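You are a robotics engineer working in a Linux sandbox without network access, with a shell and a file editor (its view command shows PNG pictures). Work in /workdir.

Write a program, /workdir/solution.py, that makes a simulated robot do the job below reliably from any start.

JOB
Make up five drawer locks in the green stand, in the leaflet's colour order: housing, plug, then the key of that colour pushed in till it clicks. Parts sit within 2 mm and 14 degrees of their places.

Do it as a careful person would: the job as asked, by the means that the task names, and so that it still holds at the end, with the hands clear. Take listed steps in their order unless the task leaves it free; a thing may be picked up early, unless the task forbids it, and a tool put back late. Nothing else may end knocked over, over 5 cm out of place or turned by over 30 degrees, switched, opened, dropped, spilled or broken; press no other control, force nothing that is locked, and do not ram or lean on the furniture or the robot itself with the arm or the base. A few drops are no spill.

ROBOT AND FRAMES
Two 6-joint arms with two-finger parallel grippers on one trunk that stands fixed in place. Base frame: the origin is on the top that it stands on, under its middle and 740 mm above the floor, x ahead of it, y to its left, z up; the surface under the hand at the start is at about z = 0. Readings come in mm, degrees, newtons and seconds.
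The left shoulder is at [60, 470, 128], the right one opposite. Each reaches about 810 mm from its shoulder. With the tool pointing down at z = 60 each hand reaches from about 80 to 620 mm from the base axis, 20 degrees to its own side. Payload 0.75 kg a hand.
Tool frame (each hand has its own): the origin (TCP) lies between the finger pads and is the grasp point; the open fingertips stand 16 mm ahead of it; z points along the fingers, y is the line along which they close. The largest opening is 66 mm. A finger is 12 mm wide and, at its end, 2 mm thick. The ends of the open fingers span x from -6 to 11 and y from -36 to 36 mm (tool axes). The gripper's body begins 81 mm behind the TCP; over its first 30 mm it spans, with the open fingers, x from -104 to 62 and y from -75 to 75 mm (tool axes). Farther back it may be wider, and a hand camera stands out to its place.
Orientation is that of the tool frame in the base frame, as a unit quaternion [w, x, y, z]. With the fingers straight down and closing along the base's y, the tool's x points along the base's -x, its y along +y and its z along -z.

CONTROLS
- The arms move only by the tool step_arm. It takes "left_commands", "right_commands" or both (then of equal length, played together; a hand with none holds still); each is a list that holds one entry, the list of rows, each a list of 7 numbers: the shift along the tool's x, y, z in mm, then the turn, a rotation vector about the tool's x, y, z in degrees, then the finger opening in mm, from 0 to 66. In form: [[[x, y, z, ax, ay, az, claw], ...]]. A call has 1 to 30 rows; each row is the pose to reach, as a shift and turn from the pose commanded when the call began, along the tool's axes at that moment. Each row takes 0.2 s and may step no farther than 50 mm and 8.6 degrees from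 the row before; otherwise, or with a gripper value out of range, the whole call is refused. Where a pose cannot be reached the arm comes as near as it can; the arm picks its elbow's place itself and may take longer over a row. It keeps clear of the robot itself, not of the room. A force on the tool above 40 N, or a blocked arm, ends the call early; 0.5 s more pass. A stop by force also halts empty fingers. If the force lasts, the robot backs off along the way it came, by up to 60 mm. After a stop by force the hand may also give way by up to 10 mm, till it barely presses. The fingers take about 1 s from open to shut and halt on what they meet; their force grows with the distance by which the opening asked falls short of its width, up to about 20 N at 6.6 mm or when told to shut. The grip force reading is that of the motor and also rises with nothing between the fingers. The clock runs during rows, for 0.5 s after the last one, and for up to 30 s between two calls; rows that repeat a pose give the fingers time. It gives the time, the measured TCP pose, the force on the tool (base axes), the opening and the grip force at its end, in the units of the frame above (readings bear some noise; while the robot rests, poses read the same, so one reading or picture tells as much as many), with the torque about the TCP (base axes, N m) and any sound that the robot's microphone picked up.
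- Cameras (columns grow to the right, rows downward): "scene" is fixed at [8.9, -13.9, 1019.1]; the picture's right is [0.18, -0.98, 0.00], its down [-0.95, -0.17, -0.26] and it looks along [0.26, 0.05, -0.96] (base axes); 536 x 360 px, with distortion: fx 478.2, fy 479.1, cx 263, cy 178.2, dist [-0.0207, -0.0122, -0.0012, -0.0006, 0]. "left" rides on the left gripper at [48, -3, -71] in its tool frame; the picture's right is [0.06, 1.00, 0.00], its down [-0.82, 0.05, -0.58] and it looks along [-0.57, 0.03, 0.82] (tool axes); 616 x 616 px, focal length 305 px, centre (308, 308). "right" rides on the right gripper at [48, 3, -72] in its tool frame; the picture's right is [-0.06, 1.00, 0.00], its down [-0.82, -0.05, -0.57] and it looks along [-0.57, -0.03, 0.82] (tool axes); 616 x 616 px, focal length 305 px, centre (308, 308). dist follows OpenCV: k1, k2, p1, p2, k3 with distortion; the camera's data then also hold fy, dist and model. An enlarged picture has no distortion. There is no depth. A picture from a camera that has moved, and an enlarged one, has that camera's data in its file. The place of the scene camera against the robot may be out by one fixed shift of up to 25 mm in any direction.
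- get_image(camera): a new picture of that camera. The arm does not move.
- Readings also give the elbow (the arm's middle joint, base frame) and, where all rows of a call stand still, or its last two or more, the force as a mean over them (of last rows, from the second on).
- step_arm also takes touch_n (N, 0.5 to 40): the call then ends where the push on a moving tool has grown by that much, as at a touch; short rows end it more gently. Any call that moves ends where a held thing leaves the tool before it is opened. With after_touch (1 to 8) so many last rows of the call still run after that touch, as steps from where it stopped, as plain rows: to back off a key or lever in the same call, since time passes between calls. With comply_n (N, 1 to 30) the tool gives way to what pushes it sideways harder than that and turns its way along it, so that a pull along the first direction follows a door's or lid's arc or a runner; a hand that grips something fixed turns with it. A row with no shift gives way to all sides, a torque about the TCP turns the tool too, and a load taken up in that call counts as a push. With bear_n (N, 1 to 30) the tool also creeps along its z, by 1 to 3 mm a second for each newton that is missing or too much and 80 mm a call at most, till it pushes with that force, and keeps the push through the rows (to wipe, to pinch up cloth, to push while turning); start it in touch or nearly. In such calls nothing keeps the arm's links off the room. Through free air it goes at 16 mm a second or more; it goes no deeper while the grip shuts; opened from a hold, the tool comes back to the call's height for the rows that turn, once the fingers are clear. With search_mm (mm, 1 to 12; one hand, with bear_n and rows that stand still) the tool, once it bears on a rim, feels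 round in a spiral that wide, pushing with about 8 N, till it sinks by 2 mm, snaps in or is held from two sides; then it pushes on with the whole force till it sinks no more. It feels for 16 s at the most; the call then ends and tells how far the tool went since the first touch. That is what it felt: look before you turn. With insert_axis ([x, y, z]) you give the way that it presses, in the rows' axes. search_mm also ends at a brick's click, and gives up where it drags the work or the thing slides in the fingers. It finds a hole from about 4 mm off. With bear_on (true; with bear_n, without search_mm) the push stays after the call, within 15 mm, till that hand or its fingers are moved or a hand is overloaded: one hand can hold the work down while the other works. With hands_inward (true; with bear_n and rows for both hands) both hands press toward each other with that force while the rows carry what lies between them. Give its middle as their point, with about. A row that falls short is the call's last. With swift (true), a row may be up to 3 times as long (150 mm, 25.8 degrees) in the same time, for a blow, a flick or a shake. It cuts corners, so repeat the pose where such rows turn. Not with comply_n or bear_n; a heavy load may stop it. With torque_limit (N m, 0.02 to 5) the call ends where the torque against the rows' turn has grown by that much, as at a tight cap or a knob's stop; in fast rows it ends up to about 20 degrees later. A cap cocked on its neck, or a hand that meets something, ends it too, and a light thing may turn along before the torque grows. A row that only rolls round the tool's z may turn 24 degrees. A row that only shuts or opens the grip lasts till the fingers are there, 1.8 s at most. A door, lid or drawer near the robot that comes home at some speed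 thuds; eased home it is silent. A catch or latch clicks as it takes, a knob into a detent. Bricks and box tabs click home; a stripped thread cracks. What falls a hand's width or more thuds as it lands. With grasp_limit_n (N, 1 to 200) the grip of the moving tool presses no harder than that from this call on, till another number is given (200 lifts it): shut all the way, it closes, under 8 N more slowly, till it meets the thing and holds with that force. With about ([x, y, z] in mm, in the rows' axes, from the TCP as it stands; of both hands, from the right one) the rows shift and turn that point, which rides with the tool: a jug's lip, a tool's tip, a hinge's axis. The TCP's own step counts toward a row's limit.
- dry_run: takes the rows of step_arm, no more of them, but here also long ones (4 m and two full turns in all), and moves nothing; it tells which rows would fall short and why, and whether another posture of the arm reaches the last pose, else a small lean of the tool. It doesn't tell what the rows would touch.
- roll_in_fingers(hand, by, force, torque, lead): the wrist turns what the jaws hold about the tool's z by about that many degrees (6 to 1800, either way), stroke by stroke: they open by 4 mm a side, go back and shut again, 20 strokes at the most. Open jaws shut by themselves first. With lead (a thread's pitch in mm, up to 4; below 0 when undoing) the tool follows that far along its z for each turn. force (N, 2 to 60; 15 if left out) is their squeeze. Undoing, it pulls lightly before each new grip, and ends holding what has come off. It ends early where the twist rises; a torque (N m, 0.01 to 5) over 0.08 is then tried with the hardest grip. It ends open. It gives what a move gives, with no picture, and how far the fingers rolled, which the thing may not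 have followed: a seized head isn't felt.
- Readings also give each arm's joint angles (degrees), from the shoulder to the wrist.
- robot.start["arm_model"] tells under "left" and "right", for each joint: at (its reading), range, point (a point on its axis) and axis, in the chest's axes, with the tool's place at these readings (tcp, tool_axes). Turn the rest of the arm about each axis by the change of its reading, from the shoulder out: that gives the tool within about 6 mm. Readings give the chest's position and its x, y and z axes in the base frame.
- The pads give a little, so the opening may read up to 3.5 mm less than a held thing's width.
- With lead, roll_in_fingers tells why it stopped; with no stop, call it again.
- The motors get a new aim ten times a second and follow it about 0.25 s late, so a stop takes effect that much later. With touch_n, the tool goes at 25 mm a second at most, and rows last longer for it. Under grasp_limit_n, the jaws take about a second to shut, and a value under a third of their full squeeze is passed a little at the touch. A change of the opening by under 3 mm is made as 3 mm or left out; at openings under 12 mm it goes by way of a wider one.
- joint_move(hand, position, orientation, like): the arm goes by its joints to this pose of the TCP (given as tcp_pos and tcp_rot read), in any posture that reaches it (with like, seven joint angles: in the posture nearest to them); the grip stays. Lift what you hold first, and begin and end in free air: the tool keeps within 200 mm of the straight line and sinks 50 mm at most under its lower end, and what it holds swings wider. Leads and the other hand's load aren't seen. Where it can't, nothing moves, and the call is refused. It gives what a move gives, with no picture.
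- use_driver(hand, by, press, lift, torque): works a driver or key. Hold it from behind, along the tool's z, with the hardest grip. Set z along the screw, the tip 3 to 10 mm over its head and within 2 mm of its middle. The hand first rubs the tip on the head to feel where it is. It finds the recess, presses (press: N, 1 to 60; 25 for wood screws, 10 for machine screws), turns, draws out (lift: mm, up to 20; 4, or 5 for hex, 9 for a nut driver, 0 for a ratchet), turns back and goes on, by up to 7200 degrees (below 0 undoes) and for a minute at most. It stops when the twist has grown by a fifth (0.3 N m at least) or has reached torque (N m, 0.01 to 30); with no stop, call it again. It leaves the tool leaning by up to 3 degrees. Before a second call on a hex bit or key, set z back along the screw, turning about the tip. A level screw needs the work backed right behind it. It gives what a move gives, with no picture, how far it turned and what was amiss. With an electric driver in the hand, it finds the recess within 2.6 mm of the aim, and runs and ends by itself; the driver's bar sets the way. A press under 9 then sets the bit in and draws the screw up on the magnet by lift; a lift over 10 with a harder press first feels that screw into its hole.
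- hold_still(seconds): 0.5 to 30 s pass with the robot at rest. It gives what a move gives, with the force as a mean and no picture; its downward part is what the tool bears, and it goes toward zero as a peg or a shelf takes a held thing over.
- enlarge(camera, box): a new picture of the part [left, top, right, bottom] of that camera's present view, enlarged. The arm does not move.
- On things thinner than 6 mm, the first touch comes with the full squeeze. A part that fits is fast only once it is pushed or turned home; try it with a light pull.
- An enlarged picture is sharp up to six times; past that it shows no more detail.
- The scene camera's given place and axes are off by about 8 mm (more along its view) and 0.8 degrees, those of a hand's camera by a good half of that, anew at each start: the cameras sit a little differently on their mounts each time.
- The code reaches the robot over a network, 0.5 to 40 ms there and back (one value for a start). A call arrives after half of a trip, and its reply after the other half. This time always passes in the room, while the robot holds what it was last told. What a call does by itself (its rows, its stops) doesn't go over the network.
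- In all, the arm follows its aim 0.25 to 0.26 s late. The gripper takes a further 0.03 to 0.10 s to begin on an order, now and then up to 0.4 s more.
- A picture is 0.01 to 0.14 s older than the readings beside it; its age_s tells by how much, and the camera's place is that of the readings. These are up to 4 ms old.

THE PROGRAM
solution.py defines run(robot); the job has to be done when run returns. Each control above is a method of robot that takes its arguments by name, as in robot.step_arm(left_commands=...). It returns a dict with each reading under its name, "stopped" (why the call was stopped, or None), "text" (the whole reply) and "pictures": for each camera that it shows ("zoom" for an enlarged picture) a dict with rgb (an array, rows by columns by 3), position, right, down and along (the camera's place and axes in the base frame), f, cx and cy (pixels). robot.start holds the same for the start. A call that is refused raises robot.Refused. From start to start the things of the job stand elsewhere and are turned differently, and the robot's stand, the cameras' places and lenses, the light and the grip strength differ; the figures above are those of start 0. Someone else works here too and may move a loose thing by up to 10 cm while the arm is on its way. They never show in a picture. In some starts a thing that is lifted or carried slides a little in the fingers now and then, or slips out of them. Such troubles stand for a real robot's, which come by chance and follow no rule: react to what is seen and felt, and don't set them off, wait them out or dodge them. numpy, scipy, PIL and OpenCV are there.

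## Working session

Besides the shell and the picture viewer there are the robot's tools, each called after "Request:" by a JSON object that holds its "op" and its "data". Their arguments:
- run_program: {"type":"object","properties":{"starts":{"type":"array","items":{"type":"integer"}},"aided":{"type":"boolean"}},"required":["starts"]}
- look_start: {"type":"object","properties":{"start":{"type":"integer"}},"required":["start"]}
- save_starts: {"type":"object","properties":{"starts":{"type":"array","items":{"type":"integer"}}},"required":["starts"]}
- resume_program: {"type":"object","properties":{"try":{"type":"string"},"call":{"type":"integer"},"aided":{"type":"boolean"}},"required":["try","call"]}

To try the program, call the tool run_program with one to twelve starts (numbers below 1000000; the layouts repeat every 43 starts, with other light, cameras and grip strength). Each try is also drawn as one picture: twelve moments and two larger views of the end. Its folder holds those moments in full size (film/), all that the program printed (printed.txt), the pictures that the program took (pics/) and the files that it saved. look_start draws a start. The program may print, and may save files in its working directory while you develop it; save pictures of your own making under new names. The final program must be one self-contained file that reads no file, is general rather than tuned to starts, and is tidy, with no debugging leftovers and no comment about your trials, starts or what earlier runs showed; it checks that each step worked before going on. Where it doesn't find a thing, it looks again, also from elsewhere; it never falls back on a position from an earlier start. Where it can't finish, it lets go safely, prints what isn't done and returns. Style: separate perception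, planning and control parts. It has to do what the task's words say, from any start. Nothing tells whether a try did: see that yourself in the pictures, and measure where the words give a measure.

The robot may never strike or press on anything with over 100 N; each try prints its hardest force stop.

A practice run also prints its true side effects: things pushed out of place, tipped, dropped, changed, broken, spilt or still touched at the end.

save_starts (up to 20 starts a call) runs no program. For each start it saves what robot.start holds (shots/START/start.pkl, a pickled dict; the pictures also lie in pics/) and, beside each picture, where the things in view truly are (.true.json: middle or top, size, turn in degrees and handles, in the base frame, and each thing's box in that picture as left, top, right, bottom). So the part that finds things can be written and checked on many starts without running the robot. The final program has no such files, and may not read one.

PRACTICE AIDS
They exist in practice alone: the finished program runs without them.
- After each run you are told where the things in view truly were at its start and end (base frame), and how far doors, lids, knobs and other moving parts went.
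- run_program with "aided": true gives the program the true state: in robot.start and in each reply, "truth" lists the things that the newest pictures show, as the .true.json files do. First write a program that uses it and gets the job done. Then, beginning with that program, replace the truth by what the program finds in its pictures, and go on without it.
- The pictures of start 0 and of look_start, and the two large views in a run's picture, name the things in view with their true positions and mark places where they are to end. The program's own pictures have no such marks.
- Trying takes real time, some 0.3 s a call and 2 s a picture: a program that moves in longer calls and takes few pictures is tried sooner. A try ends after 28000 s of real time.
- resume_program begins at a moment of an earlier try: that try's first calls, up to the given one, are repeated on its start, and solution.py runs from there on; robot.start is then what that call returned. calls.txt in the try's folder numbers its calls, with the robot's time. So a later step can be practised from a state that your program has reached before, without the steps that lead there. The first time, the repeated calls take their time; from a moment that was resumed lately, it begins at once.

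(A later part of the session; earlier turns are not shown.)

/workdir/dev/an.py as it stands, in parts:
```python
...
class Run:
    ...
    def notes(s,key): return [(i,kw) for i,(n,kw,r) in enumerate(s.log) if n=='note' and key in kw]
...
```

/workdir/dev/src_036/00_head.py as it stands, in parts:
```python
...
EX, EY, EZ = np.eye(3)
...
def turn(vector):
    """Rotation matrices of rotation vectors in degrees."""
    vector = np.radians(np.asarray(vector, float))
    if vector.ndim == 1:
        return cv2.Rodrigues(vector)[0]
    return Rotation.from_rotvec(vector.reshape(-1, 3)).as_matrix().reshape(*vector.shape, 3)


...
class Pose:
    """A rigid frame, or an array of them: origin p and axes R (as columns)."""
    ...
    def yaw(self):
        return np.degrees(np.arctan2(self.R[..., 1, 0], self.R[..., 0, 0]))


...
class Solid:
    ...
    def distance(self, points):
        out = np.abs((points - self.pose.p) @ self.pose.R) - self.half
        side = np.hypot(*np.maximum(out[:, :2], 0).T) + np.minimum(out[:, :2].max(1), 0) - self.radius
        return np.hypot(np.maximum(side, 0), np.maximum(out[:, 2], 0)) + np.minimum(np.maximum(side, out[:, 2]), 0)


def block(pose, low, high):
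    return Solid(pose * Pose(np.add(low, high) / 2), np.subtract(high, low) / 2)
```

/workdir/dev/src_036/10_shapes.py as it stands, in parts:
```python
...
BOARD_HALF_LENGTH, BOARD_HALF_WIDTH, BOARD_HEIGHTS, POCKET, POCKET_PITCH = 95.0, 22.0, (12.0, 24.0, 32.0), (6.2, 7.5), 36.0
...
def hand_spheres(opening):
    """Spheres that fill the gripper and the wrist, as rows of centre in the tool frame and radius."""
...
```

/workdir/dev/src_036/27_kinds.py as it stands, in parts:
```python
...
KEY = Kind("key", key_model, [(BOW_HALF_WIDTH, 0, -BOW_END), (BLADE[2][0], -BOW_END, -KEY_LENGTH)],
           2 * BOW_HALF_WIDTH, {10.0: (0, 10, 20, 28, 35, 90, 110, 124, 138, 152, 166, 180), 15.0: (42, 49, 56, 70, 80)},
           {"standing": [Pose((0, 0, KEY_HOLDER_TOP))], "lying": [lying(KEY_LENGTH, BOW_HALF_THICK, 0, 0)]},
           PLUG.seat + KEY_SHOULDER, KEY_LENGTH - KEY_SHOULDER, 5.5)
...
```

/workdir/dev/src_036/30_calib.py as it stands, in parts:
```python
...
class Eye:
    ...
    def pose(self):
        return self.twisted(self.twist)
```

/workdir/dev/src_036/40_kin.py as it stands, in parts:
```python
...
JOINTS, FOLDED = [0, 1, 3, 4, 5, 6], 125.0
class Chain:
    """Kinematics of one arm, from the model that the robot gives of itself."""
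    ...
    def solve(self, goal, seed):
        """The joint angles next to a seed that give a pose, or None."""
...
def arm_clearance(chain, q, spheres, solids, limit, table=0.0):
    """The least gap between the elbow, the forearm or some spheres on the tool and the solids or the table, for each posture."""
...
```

```bash
cd /workdir && export OMP_NUM_THREADS=1 OPENBLAS_NUM_THREADS=1 && cat dev/src/00_head.py dev/src/10_shapes.py && python3 dev/tl.py 036_start440 2280 2700 2>&1 | cut -c1-900
```

```text
"""Makes up five drawer locks in the green stand: all housings, then all plugs, then all keys, in the leaflet's colour order.

Perception fits edge models of the fingers, the stand, the leaflet and the parts to pictures from the hand cameras.
Planning picks arms, grasps, places for a change of grip and clear routes.
Control moves the arms, feels each part into its lock and looks whether it is home before it goes on.
Lengths are in millimetres, angles in degrees and forces in newtons.
"""

from contextlib import suppress
from itertools import cycle

import cv2
import numpy as np
from scipy.optimize import linear_sum_assignment
from scipy.spatial.transform import Rotation

# ---------------------------------------------------------------- geometry

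EX, EY, EZ = np.eye(3)
DOWN = np.diag([-1.0, 1.0, -1.0])


def unit(v):
    v = np.asarray(v, float)
    return v / np.maximum(np.linalg.norm(v, axis=-1, keepdims=True), 1e-9)


def turn(vector):
    """Rotation matrices of rotation vectors in degrees."""
    vector = np.radians(np.asarray(vector, float))
    if vector.ndim == 1:
        return cv2.Rodrigues(vector)[0]
    return Rotation.from_rotvec(vector.reshape(-1, 3)).as_matrix().reshape(*vector.shape, 3)


def about(axis, angles):
    return turn(np.multiply.outer(angles, axis))


def angle_about(axis, a, b):
    """The turn round an axis, in degrees, that takes the direction a to b."""
    return np.degrees(np.arctan2(np.cross(a, b) @ axis, (a * b).sum(-1) - (a @ axis) * (b @ axis)))


def apply(matrix, vector):
    return (matrix @ vector[..., None])[..., 0]


def flipped(matrix):
    return np.swapaxes(matrix, -1, -2)


def turn_of(matrix):
    """Rotation vector, in degrees, of a rotation matrix."""
    return Rotation.from_matrix(matrix).as_rotvec(degrees=True)


def wrap(angle, period=360.0):
    return (angle + period / 2) % period - period / 2


class Pose:
    """A rigid frame, or an array of them: origin p and axes R (as columns)."""

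    def __init__(self, p=(0, 0, 0), R=np.eye(3)):
        self.p, self.R = np.array(p, float), np.array(R, float)
        if self.p.shape != self.R.shape[:-1]:
            self.p, self.R = self.p + 0 * self.R[..., 0], self.R + 0 * self.p[..., None]

    @staticmethod
    def join(poses):
        return Pose(np.vstack([pose.p.reshape(-1, 3) for pose in poses]), np.vstack([pose.R.reshape(-1, 3, 3) for pose in poses]))

    def __getitem__(self, index):
        return Pose(self.p[index], self.R[index])

    def __len__(self):
        return len(self.p)

    def __bool__(self):
        return True

    def __mul__(self, other):
        return Pose(self.p + apply(self.R, other.p), self.R @ other.R)

    def __call__(self, points):
        points = np.asarray(points, float)
        return points @ flipped(self.R) + (self.p if points.ndim == 1 else self.p[..., None, :])

    def inv(self):
        return Pose(-apply(flipped(self.R), self.p), flipped(self.R))

    def shifted(self, shift):
        return Pose(self.p + shift, self.R)

    def nudged(self, step):
        """Shifted by step[:3] and turned about its origin by step[3:], in the outer axes."""
        return Pose(self.p + step[:3], turn(step[3:]) @ self.R)

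    def minus(self, other):
        return np.r_[self.p - other.p, turn_of(self.R @ other.R.T)]

    @property
    def yaw(self):
        return np.degrees(np.arctan2(self.R[..., 1, 0], self.R[..., 0, 0]))


def upright(x, y, z, yaw=0.0):
    return Pose((x, y, z), about(EZ, yaw))


def orthonormal(matrix):
    u, _, vt = np.linalg.svd(matrix)
    return u @ vt



def slant(direction):
    """Degrees by which a direction departs from straight up."""
    return np.degrees(np.arccos(np.clip(direction[..., 2], -1, 1)))


def level_grid(xs, ys):
    return np.stack([*np.meshgrid(xs, ys), np.zeros((len(ys), len(xs)))], -1).reshape(-1, 3)


def square_grid(span, step):
    return level_grid(*[np.arange(-span, span + step / 2, step)] * 2)


class Solid:
    """An obstacle: a box with these half sides, whose outline round its z axis is widened by a radius."""

    def __init__(self, pose, half, radius=0.0):
        self.pose, self.half, self.radius = pose, np.array(half, float), radius
        self.corners = pose((self.half + [radius, radius, 0]) * [(x, y, z) for x in (1, -1) for y in (1, -1) for z in (1, -1)])
        self.top = float(np.round(self.corners[:, 2].max()))

    def distance(self, points):
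        out = np.abs((points - self.pose.p) @ self.pose.R) - self.half
        side = np.hypot(*np.maximum(out[:, :2], 0).T) + np.minimum(out[:, :2].max(1), 0) - self.radius
        return np.hypot(np.maximum(side, 0), np.maximum(out[:, 2], 0)) + np.minimum(np.maximum(side, out[:, 2]), 0)


def block(pose, low, high):
    return Solid(pose * Pose(np.add(low, high) / 2), np.subtract(high, low) / 2)

# ---------------------------------------------------------------- the things of the job and the hand

COLOURS = ("red", "green", "blue", "yellow", "white")

# The stand's frame lies in the middle of its top, with x from hole 1 to hole 5.
STAND_TOP, STAND_HALF_LENGTH, STAND_HALF_WIDTH, STAND_PLATE = 44.0, 130.0, 20.0, 8.0
STAND_LEG, STAND_FOOT_END, STAND_FOOT = 12.0, 152.0, 5.0
HOLE_PITCH, HOLE_RADIUS, HOLE_FLAT = 50.0, 9.88, 8.73
HOLE_X = HOLE_PITCH * np.arange(-2, 3)
STAND_BOXES = [((-STAND_HALF_LENGTH, -STAND_HALF_WIDTH, -STAND_PLATE), (STAND_HALF_LENGTH, STAND_HALF_WIDTH, 0))] + [
    ((min(s * a, s * b), -STAND_HALF_WIDTH, -STAND_TOP), (max(s * a, s * b), STAND_HALF_WIDTH, top))
    for s in (-1, 1)
    for a, b, top in ((STAND_HALF_LENGTH - STAND_LEG, STAND_HALF_LENGTH, 0),
                      (STAND_HALF_LENGTH, STAND_FOOT_END, STAND_FOOT - STAND_TOP))]

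# The stand is bolted to the bench; in its frame, the back wall, the side wall and the cartons in their corner.
ROOM_BOXES = [((-900, 425, -50), (900, 900, 900)), ((685, -900, -50), (900, 900, 900)), ((375, 295, -50), (685, 425, 95))]

# The shell board, the plug holder and the key holder; a board's frame lies in the middle of its top.
BOARD_HALF_LENGTH, BOARD_HALF_WIDTH, BOARD_HEIGHTS, POCKET, POCKET_PITCH = 95.0, 22.0, (12.0, 24.0, 32.0), (6.2, 7.5), 36.0
KEY_HOLDER_TOP = 59.0

# The leaflet's frame lies in the middle of its lower edge, with y up its face; the bar is the stand as drawn from above.
LEAFLET_HALF_WIDTH, LEAFLET_HEIGHT, LEAFLET_LEAN = 210.0, 300.0, Pose((0, 0, 3), turn(60 * EX))
LEAFLET_BAR, LEAFLET_BAR_HALF, LEAFLET_SCALE = Pose((135.2, 63.9, 0)), (60.8, 7.9), 0.4

# A part's frame lies in the middle of its top, with z up its axis and y along its notches, keyway or bow.
FLANGE_RADIUS, FLANGE_THICK, FLANGE_CHAMFER = 11.38, 3.05, 0.83
HOUSING_RADIUS, HOUSING_FLAT, HOUSING_LENGTH = 9.65, 8.42, 24.0
BORE_RADIUS, NOTCH_HALF_WIDTH, NOTCH_END = 6.4, 3.62, 8.0
CAP_RADIUS, CAP_THICK, CAP_ROUNDING = 7.39, 3.55, 1.5
PLUG_RADIUS, PLUG_BODY_END, PLUG_LENGTH, TANG, SLOT_HALF_THICK = 6.11, 28.3, 33.0, (1.7, 2.5), 0.7
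KEYWAY_MOUTH, KEYWAY, KEYWAY_CHAMFER = (2.28, 4.78), (1.15, 3.71), 1.4
WAFER_Z, WAFER_HALF_WIDTH, WAFER_END, WAFER_HALF_THICK = -7.43 - 3.54 * np.arange(6), 3.13, 7.46, 0.6
BOW_HALF_WIDTH, BOW_HALF_THICK, BOW_ROUNDING, BOW_CORNER = 12.0, 2.95, 1.0, 4.5
BOW_SIDE_END, BOW_NECK, BOW_END, KEY_SHOULDER, KEY_LENGTH = 17.8, 7.9, 22.6, 26.8, 56.0
RING_SLOT = (4.15, 3.0, 6.0)
BLADE_HALF_THICK = 0.9
BLADE = [(5.22, -BOW_END), (5.22, -KEY_SHOULDER), (3.53, -KEY_SHOULDER), (3.53, -34.3),
         (2.3, -40.9), (3.48, -44.4), (2.28, -52.1)]

# A finger's corners as x, distance outward from its pad, z in the tool frame.
FINGER_CORNERS = np.array([(8.6, 0, 16), (8.6, 1.7, 16), (-1.2, 0, 15.4), (-1.2, 1.7, 15.4), (11.3, 9.7, 0), (-6.8, 9.7, 0),
                           (28, 4, -42), (28, 27, -42), (-25, 6, -48), (-25, 27, -48)])
FINGERTIP, PADS, WIDE = np.array([3.7, 0.0, 16.0]), np.array([3.7, 0.0, 10.5]), 66.0
FINGER_ROOT = np.array([(x, y, z) for x, z in ((29, -44), (27, -58), (-25, -48), (18, -70), (-18, -70)) for y in (5, 28)])


def finger_points(corners, width, side):
    return (corners + [0, width / 2, 0]) * [1, side, 1]



def hand_spheres(opening):
    """Spheres that fill the gripper and the wrist, as rows of centre in the tool frame and radius."""
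    z = np.array([-70, -57, -45, -35, -26, -18, -11, -5, 0, 4, 8, 12, 16.0])
    back, front, inner, outer = (np.interp(z, [-70, -45, 0, 16], side) for side in
                                 ([-18, -25, -6.8, -1.2], [18, 28, 11.3, 8.6], [5, 4, 0, 0], [28, 27, 9.7, 1.7]))
    fingers = [np.c_[x, side * (y + opening / 2), z, 0.08 * (16 - z)]
               for x in (back, (back + front) / 2, front) for y in (inner, outer) for side in (1, -1)]
    rail = [(x, y, -86, 22) for x in (-14, 14) for y in np.linspace(-64, 64, 7)]
    body = [(54, 0, -79, 21), (38, 0, -98, 24), (-88, 0, -113, 33), (-58, 0, -113, 33),
            (0, 0, -125, 46), (0, 0, -165, 46), (0, 0, -200, 50)]
    return np.vstack([*fingers, rail, body])
drv14.3 S36 IN51/20(4.5 4.5 -1.0 -4.9) 
2337 !!the key isn't in the yellow lock S38 IN30/4(1.6 -2.2 0.4 8.4) S43 IN35/3(2.1 2.6 10.3 -6.0) 
2418 SURVEY 1 parts 3 boards 
2419 c976 t1206 PICK key l c164 (377.0 10.5 2.3) lean24 S64 saw[ky75/1] 
2430 c978 t1224 PICK key l c152 (376.9 9.8 2.5) lean23 2nd61(-0.7 -0.0 -1.2) g(-0.3 -0.6 -0.1) H61(-2.2 -0.3 -2.8 -0.7 13.8 -0.8) REST(110.0 -182.0 3.0) c136 H47(-4.6 0.2 6.0 5.7 27.1 -12.0) SEAT c51 H48(0.4 -0.5 -1.4 -7.8 30.0 11.8) S45 SEAT c15 H63(-4.9 1.1 6.7 10.9 -29.6 5.1) S42 SEAT c55 H66 S43 H67 S40 peck6.4(1.3 0.2) drv-8.1 S38 IN42/17(-2.5 2.5 5.6 -1.8) 
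2535 !!the key isn't in the yellow lock S37 IN25/3(-2.9 -1.5 8.4 7.6) S43 IN35/2(0.2 -0.9 0.0 -3.7) 
2658 SURVEY 1 parts 3 boards 
2659 c1059 t1344 PICK key r c155 (317.8 -81.2 8.9) lean3 S64 saw[ky79/5] 
2679 c1062 t1381 PICK key r c150 (317.3 -80.7 4.4) lean3 2nd56(-0.2 1.4 4.0) g(0.1 -0.9 -0.7) 
```

```bash
cd /workdir && export OMP_NUM_THREADS=1 OPENBLAS_NUM_THREADS=1 && cat > dev/t50.py <<'EOF'
from an import *
R=Run('036_start440')
st=R.log[0][2]
ch=Chain(st,'left')
cal=R.notes('calibrated')[0][1]['calibrated']; print(np.round(cal,2))
call=0
for i,(n,kw,r) in enumerate(R.log):
    if n not in('note','start'): call+=1
    if 2430<=i<=2500:
        if n=='step_arm':
            rows=np.array(list(v for k,v in kw.items() if 'commands' in k)[0][0])
            print(i,call,len(rows),np.round(r['left_tcp_pos'],1),np.round(r['left_joint angles'],0),'F',r['left_contact_force'],'w',r['left_grip_width'],r.get('heard'),r['stopped'])
        elif n=='note' and 'cam' in kw: print(i,'   tool',kw['tool'].p.round(1),'z',kw['tool'].R[:,2].round(2),'y',kw['tool'].R[:,1].round(2))
        if r.get('truth'):
            for t in r['truth']:
                if 'yellow key' in t['name'] or 'holder' in t['name'] or 'board' in t['name']: print('      ',t['name'],t['centre'],t.get('tilt'),t.get('yaw'))
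i,kw=R.notes('surveyed')[-2]
for b in kw['boards']: print(b.p.round(1),b.yaw.round(1))
print(kw['stand'].p, kw['stand'].yaw)
EOF
cd dev && cd .. && PYTHONPATH=$PYTHONPATH python3 dev/t50.py 2>&1 | cut -c1-220
```

```text
[315.02  67.63 -90.73   2.16   0.41  -0.24  -3.99  -1.68   2.03   0.18   0.08  -0.01   0.61   0.53   0.2   -2.82   0.42  -4.04   0.2   -0.14  -0.03]
       yellow key [352.0, 3.0, 3.0] 90 44.0
2432 980 3 [366.3  13.2  55.4] [  47.   53.    0.   42.   25.   94. -112.] F [-9.2, 9.8, -1.4] w 32.9 None None
       yellow key [352.0, 3.0, 3.0] 90 44.0
2433 981 2 [367.6  11.5  42.7] [  47.   54.    0.   43.   25.   92. -113.] F [2.5, -3.1, 1.2] w 32.9 None None
       yellow key [352.0, 3.0, 3.0] 90 44.0
       yellow key [352.0, 3.0, 3.0] 90 44.0
2436    tool [363.2   4.1  33.6] z [-0.35 -0.14 -0.93] y [ 0.36 -0.93  0.  ]
2438 983 2 [366.5  11.2  39.3] [  47.   54.    0.   44.   25.   92. -113.] F [0.6, 0.3, 2.0] w 32.9 None None
       yellow key [352.0, 3.0, 3.0] 90 44.0
2440 984 2 [366.9  10.9  35.4] [  47.   54.    0.   44.   25.   91. -113.] F [1.1, -2.0, 2.8] w 32.9 None None
       yellow key [352.0, 3.0, 3.0] 90 44.0
2442 985 2 [366.8  10.8  31.2] [  47.   54.    0.   45.   25.   90. -114.] F [1.7, -1.4, 2.3] w 32.9 None None
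       yellow key [352.0, 3.0, 3.0] 90 44.0
2444 986 2 [366.8  10.9  27.2] [  47.   54.    0.   45.   25.   90. -114.] F [1.7, -1.7, 2.3] w 32.9 None None
       yellow key [352.0, 3.0, 3.0] 90 44.0
2446 987 2 [366.8  10.9  27.1] [  47.   54.    0.   45.   25.   90. -114.] F [2.3, -2.8, 0.1] w 33.2 None None
       yellow key [352.0, 3.0, 3.0] 90 44.0
2448 988 3 [366.9  10.8  27.1] [  47.   54.    0.   45.   25.   90. -114.] F [1.8, -2.6, 0.2] w 23.5 None None
       yellow key [353.0, 2.0, 3.0] 90 85.0
2449 989 5 [365.9  12.2  47.3] [  47.   53.    0.   44.   25.   93. -112.] F [0.7, -0.4, -4.0] w 23.5 None None
       yellow key [352.0, 3.0, 23.0] 90 117.0
2450 990 2 [365.4  12.5  65.4] [  47.   53.    0.   40.   25.   96. -111.] F [1.8, -1.8, -6.9] w 23.5 None None
       yellow key [351.0, 3.0, 39.0] 77 25.0
       yellow key [351.0, 3.0, 39.0] 77 25.0
2452    tool [361.1   4.6  56.5] z [-0.36 -0.13 -0.92] y [ 0.36 -0.93 -0.01]
2455 992 14 [ 134.  -188.8   59.7] [ 82.  46.   0.  57.   8.  42. -13.] F [1.8, -3.9, 6.9] w 21.9 None None
       yellow key [128.0, -183.0, 21.0] 41 90.0
       key holder [187.0, -240.0, 22.0] 90 -76.0
       yellow key [128.0, -183.0, 21.0] 41 90.0
       key holder [187.0, -240.0, 22.0] 90 -76.0
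2457    tool [ 119.2 -195.4   59. ] z [ 0.01 -0.59 -0.81] y [ 1.   -0.03  0.03]
2460 994 29 [308.5 -11.2 120.3] [ 56.  25.   0.  80.  22.  57. 122.] F [6.4, -7.9, 0.2] w 21.9 None None
       yellow key [295.0, -52.0, 116.0] 117 88.0
       key holder [195.0, -237.0, 22.0] 90 -81.0
2461 995 2 [322.4  -7.8 137.4] [ 55.  24.   0.  80.  22.  56. 126.] F [4.4, -5.9, -0.5] w 21.9 None None
       yellow key [311.0, -49.0, 134.0] 119 93.0
       key holder [195.0, -237.0, 22.0] 90 -81.0
       yellow key [311.0, -49.0, 134.0] 119 93.0
       key holder [195.0, -237.0, 22.0] 90 -81.0
2463    tool [317.  -15.8 133.3] z [ 0.   -0.47 -0.88] y [-0.98  0.17 -0.09]
2467 997 8 [313.5 -11.1 142.3] [ 64.  40.   0.  45.  -6.  93. 158.] F [-2.4, 4.4, -0.3] w 21.9 None None
       yellow key [316.0, -52.0, 126.0] 90 179.0
       key holder [195.0, -237.0, 22.0] 90 -81.0
       yellow key [316.0, -52.0, 126.0] 90 179.0
       key holder [195.0, -237.0, 22.0] 90 -81.0
2469    tool [310.3 -20.9 141.7] z [ 0.18  0.03 -0.98] y [-0.98 -0.07 -0.18]
2473 999 7 [319.6  -7.  143.2] [ 55.  22.   0.  81.  22.  54. 143.] F [5.3, -8.0, -0.1] w 21.9 None None
       yellow key [318.0, -50.0, 142.0] 121 96.0
       key holder [195.0, -237.0, 22.0] 90 -81.0
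       yellow key [318.0, -50.0, 142.0] 121 96.0
       key holder [195.0, -237.0, 22.0] 90 -81.0
2475    tool [314.  -15.4 139.3] z [ 0.02 -0.48 -0.87] y [-0.99 -0.1   0.03]
2478 1001 2 [316.8  -9.4 143.8] [ 56.  22.   0.  81.  22.  54. 144.] F [4.8, -7.5, 0.7] w 21.9 None None
       yellow key [315.0, -52.0, 142.0] 121 96.0
       key holder [195.0, -237.0, 22.0] 90 -81.0
2479 1002 2 [316.9  -8.5 140. ] [ 56.  22.   0.  82.  22.  53. 144.] F [0.7, -0.5, 3.1] w 21.9 None None
       yellow key [316.0, -51.0, 139.0] 121 96.0
       key holder [195.0, -237.0, 22.0] 90 -81.0
2481 1003 2 [317.2  -9.  136. ] [ 56.  22.   0.  82.  22.  52. 143.] F [1.5, -0.2, 2.4] w 21.9 None None
       yellow key [316.0, -51.0, 135.0] 121 96.0
       key holder [195.0, -237.0, 22.0] 90 -81.0
2483 1004 2 [317.   -9.2 131.9] [ 56.  22.   0.  83.  22.  52. 143.] F [1.0, -0.1, 2.3] w 21.9 None None
       yellow key [316.0, -52.0, 131.0] 121 96.0
       key holder [195.0, -237.0, 22.0] 90 -81.0
       yellow key [316.0, -52.0, 131.0] 121 96.0
       key holder [195.0, -237.0, 22.0] 90 -81.0
2486    tool [311.1 -17.5 128. ] z [ 0.03 -0.49 -0.87] y [-0.99 -0.1   0.03]
2489 1006 2 [318.4  -8.7 130.5] [ 54.  23.   0.  82.  26.  53. 140.] F [-4.8, 6.7, -1.0] w 21.9 None None
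       yellow key [316.0, -50.0, 129.0] 122 91.0
       key holder [195.0, -237.0, 22.0] 90 -81.0
2491 1007 2 [318.8  -8.7 129.8] [ 54.  23.   0.  82.  26.  53. 139.] F [-0.2, 0.1, 2.6] w 21.9 None None
       yellow key [316.0, -51.0, 128.0] 122 91.0
       key holder [195.0, -237.0, 22.0] 90 -81.0
2493 1008 2 [319.   -8.4 127.2] [ 54.  23.   0.  83.  26.  52. 139.] F [-0.3, -0.9, 2.5] w 21.9 None None
       yellow key [316.0, -50.0, 126.0] 122 91.0
       key holder [195.0, -237.0, 22.0] 90 -81.0
2495 1009 2 [319.4  -8.6 125.7] [ 54.  23.   0.  83.  26.  52. 139.] F [1.2, -0.8, 2.9] w 21.9 None None
       yellow key [317.0, -50.0, 124.0] 122 91.0
       key holder [195.0, -237.0, 22.0] 90 -81.0
2497 1010 2 [318.1  -9.3 123.1] [ 54.  24.   0.  83.  27.  52. 138.] F [-0.4, 0.6, 1.0] w 21.9 None None
       yellow key [316.0, -51.0, 122.0] 122 91.0
       key holder [195.0, -237.0, 22.0] 90 -81.0
2499 1011 2 [318.6  -8.8 120.2] [ 54.  24.   0.  83.  27.  52. 138.] F [0.7, -1.6, 2.1] w 21.9 None None
       yellow key [316.0, -51.0, 118.0] 122 91.0
       key holder [195.0, -237.0, 22.0] 90 -81.0
[388.4 357.3  24. ] 89.1
[320.  349.7  12. ] 92.0
[ 224.2 -231.2   32. ] 103.6
[315.02  67.63  44.  ] -90.72845286654534
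```

```bash
cd /workdir && export OMP_NUM_THREADS=1 OPENBLAS_NUM_THREADS=1 && cat > dev/t51.py <<'EOF'
from an import *
R=Run('036_start440')
st=R.log[0][2]
ch=Chain(st,'left')
cal=R.notes('calibrated')[0][1]['calibrated']; off=cal[3:9]
i,kw=R.notes('surveyed')[-2]
B=kw['boards'][2]
sol=[block(B, (-BOARD_HALF_LENGTH, -BOARD_HALF_WIDTH, -B.p[2]), (BOARD_HALF_LENGTH, BOARD_HALF_WIDTH, 0))]
r0=R.log[2450][2]; q=np.array(r0['left_joint angles'])[JOINTS]
rows=np.array(R.log[2455][1]['left_commands'][0])
held=[kw for i,kw in R.notes('held') if 2450<i<2455][0]['held']
print('held',held.p.round(1),held.R[:,2].round(2))
load = np.array([(*held(z * EZ), radius) for radius, top, bottom in KEY.drums for z in np.linspace(top, bottom, 3)])
S=np.vstack([hand_spheres(23.5),load])
T0=ch.pose(q)
for row in rows:
    q=ch.solve(T0*Pose(row[:3],turn(row[3:6])),q)
    T=ch.pose(q+off); c=T(S[:,:3]); d=sol[0].distance(c)-S[:,3]; k=d.argmin()
    print(T.p.round(),T.R[:,2].round(2),'gap %.1f'%d[k],S[k].round(),c[k].round(),'tip',(T*held)(KEY.tip).round(), 'all %.1f'%arm_clearance(ch,(q+off)[None],S,sol,50)[0])
print(R.log[2455][2]['text'][:1500])
EOF
python3 dev/t51.py 2>&1 | cut -c1-420; python3 dev/pv.py 036_start440 2436 2452 2457 2463
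```

```text
held [17.9 -0.4  6.8] [ 0.82 -0.02 -0.57]
[347.  -6.  82.] [-0.33 -0.14 -0.93] gap 139.6 [-28.   1.  39.   4.] [311. -23.  56.] tip [311. -23.  56.] all 50.0
[329. -23.  92.] [-0.29 -0.16 -0.94] gap 117.0 [-28.   1.  39.   4.] [295. -43.  65.] tip [295. -43.  65.] all 50.0
[312. -40. 102.] [-0.25 -0.18 -0.95] gap 96.6 [-28.   1.  39.   4.] [281. -63.  73.] tip [281. -63.  73.] all 50.0
[294. -57. 108.] [-0.21 -0.21 -0.95] gap 77.9 [-28.   1.  39.   4.] [267. -84.  79.] tip [267. -84.  79.] all 50.0
[276. -74. 111.] [-0.17 -0.24 -0.95] gap 62.3 [-28.   1.  39.   4.] [ 252. -104.   83.] tip [ 252. -104.   83.] all 50.0
[258. -91. 113.] [-0.14 -0.28 -0.95] gap 52.1 [-28.   1.  39.   4.] [ 237. -123.   85.] tip [ 237. -123.   85.] all 50.0
[ 238. -107.  112.] [-0.11 -0.32 -0.94] gap 49.6 [-28.   1.  39.   4.] [ 221. -142.   85.] tip [ 221. -142.   85.] all 49.6
[ 218. -124.  109.] [-0.09 -0.36 -0.93] gap 47.2 [-1.  0. 20. 12.] [ 216. -131.   91.] tip [ 204. -161.   83.] all 47.2
[ 197. -140.  104.] [-0.07 -0.4  -0.91] gap 42.1 [-1.  0. 20. 12.] [ 196. -148.   86.] tip [ 186. -179.   80.] all 42.1
[ 174. -153.   73.] [-0.06 -0.41 -0.91] gap 14.3 [-1.  0. 20. 12.] [ 173. -162.   56.] tip [ 166. -194.   50.] all 14.3
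[ 150. -167.   62.] [-0.04 -0.46 -0.89] gap 21.6 [18. -0.  7. 12.] [ 153. -155.   48.] tip [ 145. -210.   41.] all 21.6
[ 126. -180.   47.] [-0.03 -0.5  -0.86] gap 31.4 [ 21.  31. -26.   3.] [ 160. -151.   59.] tip [ 123. -224.   28.] all 18.2
[ 108. -188.   22.] [-0.03 -0.53 -0.84] gap 30.2 [ 28.  39. -45.   5.] [ 148. -141.   44.] tip [ 107. -232.    5.] all -6.1
[ 108. -188.   22.] [-0.03 -0.53 -0.84] gap 30.2 [ 28.  39. -45.   5.] [ 148. -141.   44.] tip [ 107. -232.    5.] all -6.1
time_s: 1243.0
left_tcp_pos: [134.0, -188.8, 59.7]
left_tcp_rot: [0.206, 0.674, 0.674, -0.22]
left_contact_force: [1.8, -3.9, 6.9]
left_moment: [0.14, -0.11, -0.09]
left_grip_width: 21.9
left_finger_force: 33.3
left_joint angles: [81.9, 46.3, 0.0, 57.0, 8.5, 42.5, -12.7]
left_elbow: [96.0, 215.1, 292.0]
right_tcp_pos: [269.7, -475.0, 241.3]
right_tcp_rot: [0.016, 0.041, 0.998, 0.035]
right_contact_force: [0.6, -0.6, -0.5]
right_moment: [0.02, 0.04, -0.03]
right_grip_width: 65.6
right_finger_force: 0.1
right_joint angles: [-5.3, -29.5, 0.0, 115.3, 4.2, 92.5, -0.4]
right_elbow: [-34.9, -461.0, 419.1]
left joints allow a turn about the tool's z of: [160.0, -180.0]
chest position: [0.0, 0.0, 128.1]
chest axes: [[1.0, 0.0, 0.0], [0.0, 1.0, 0.0], [0.0, 0.0, 1.0]]
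```

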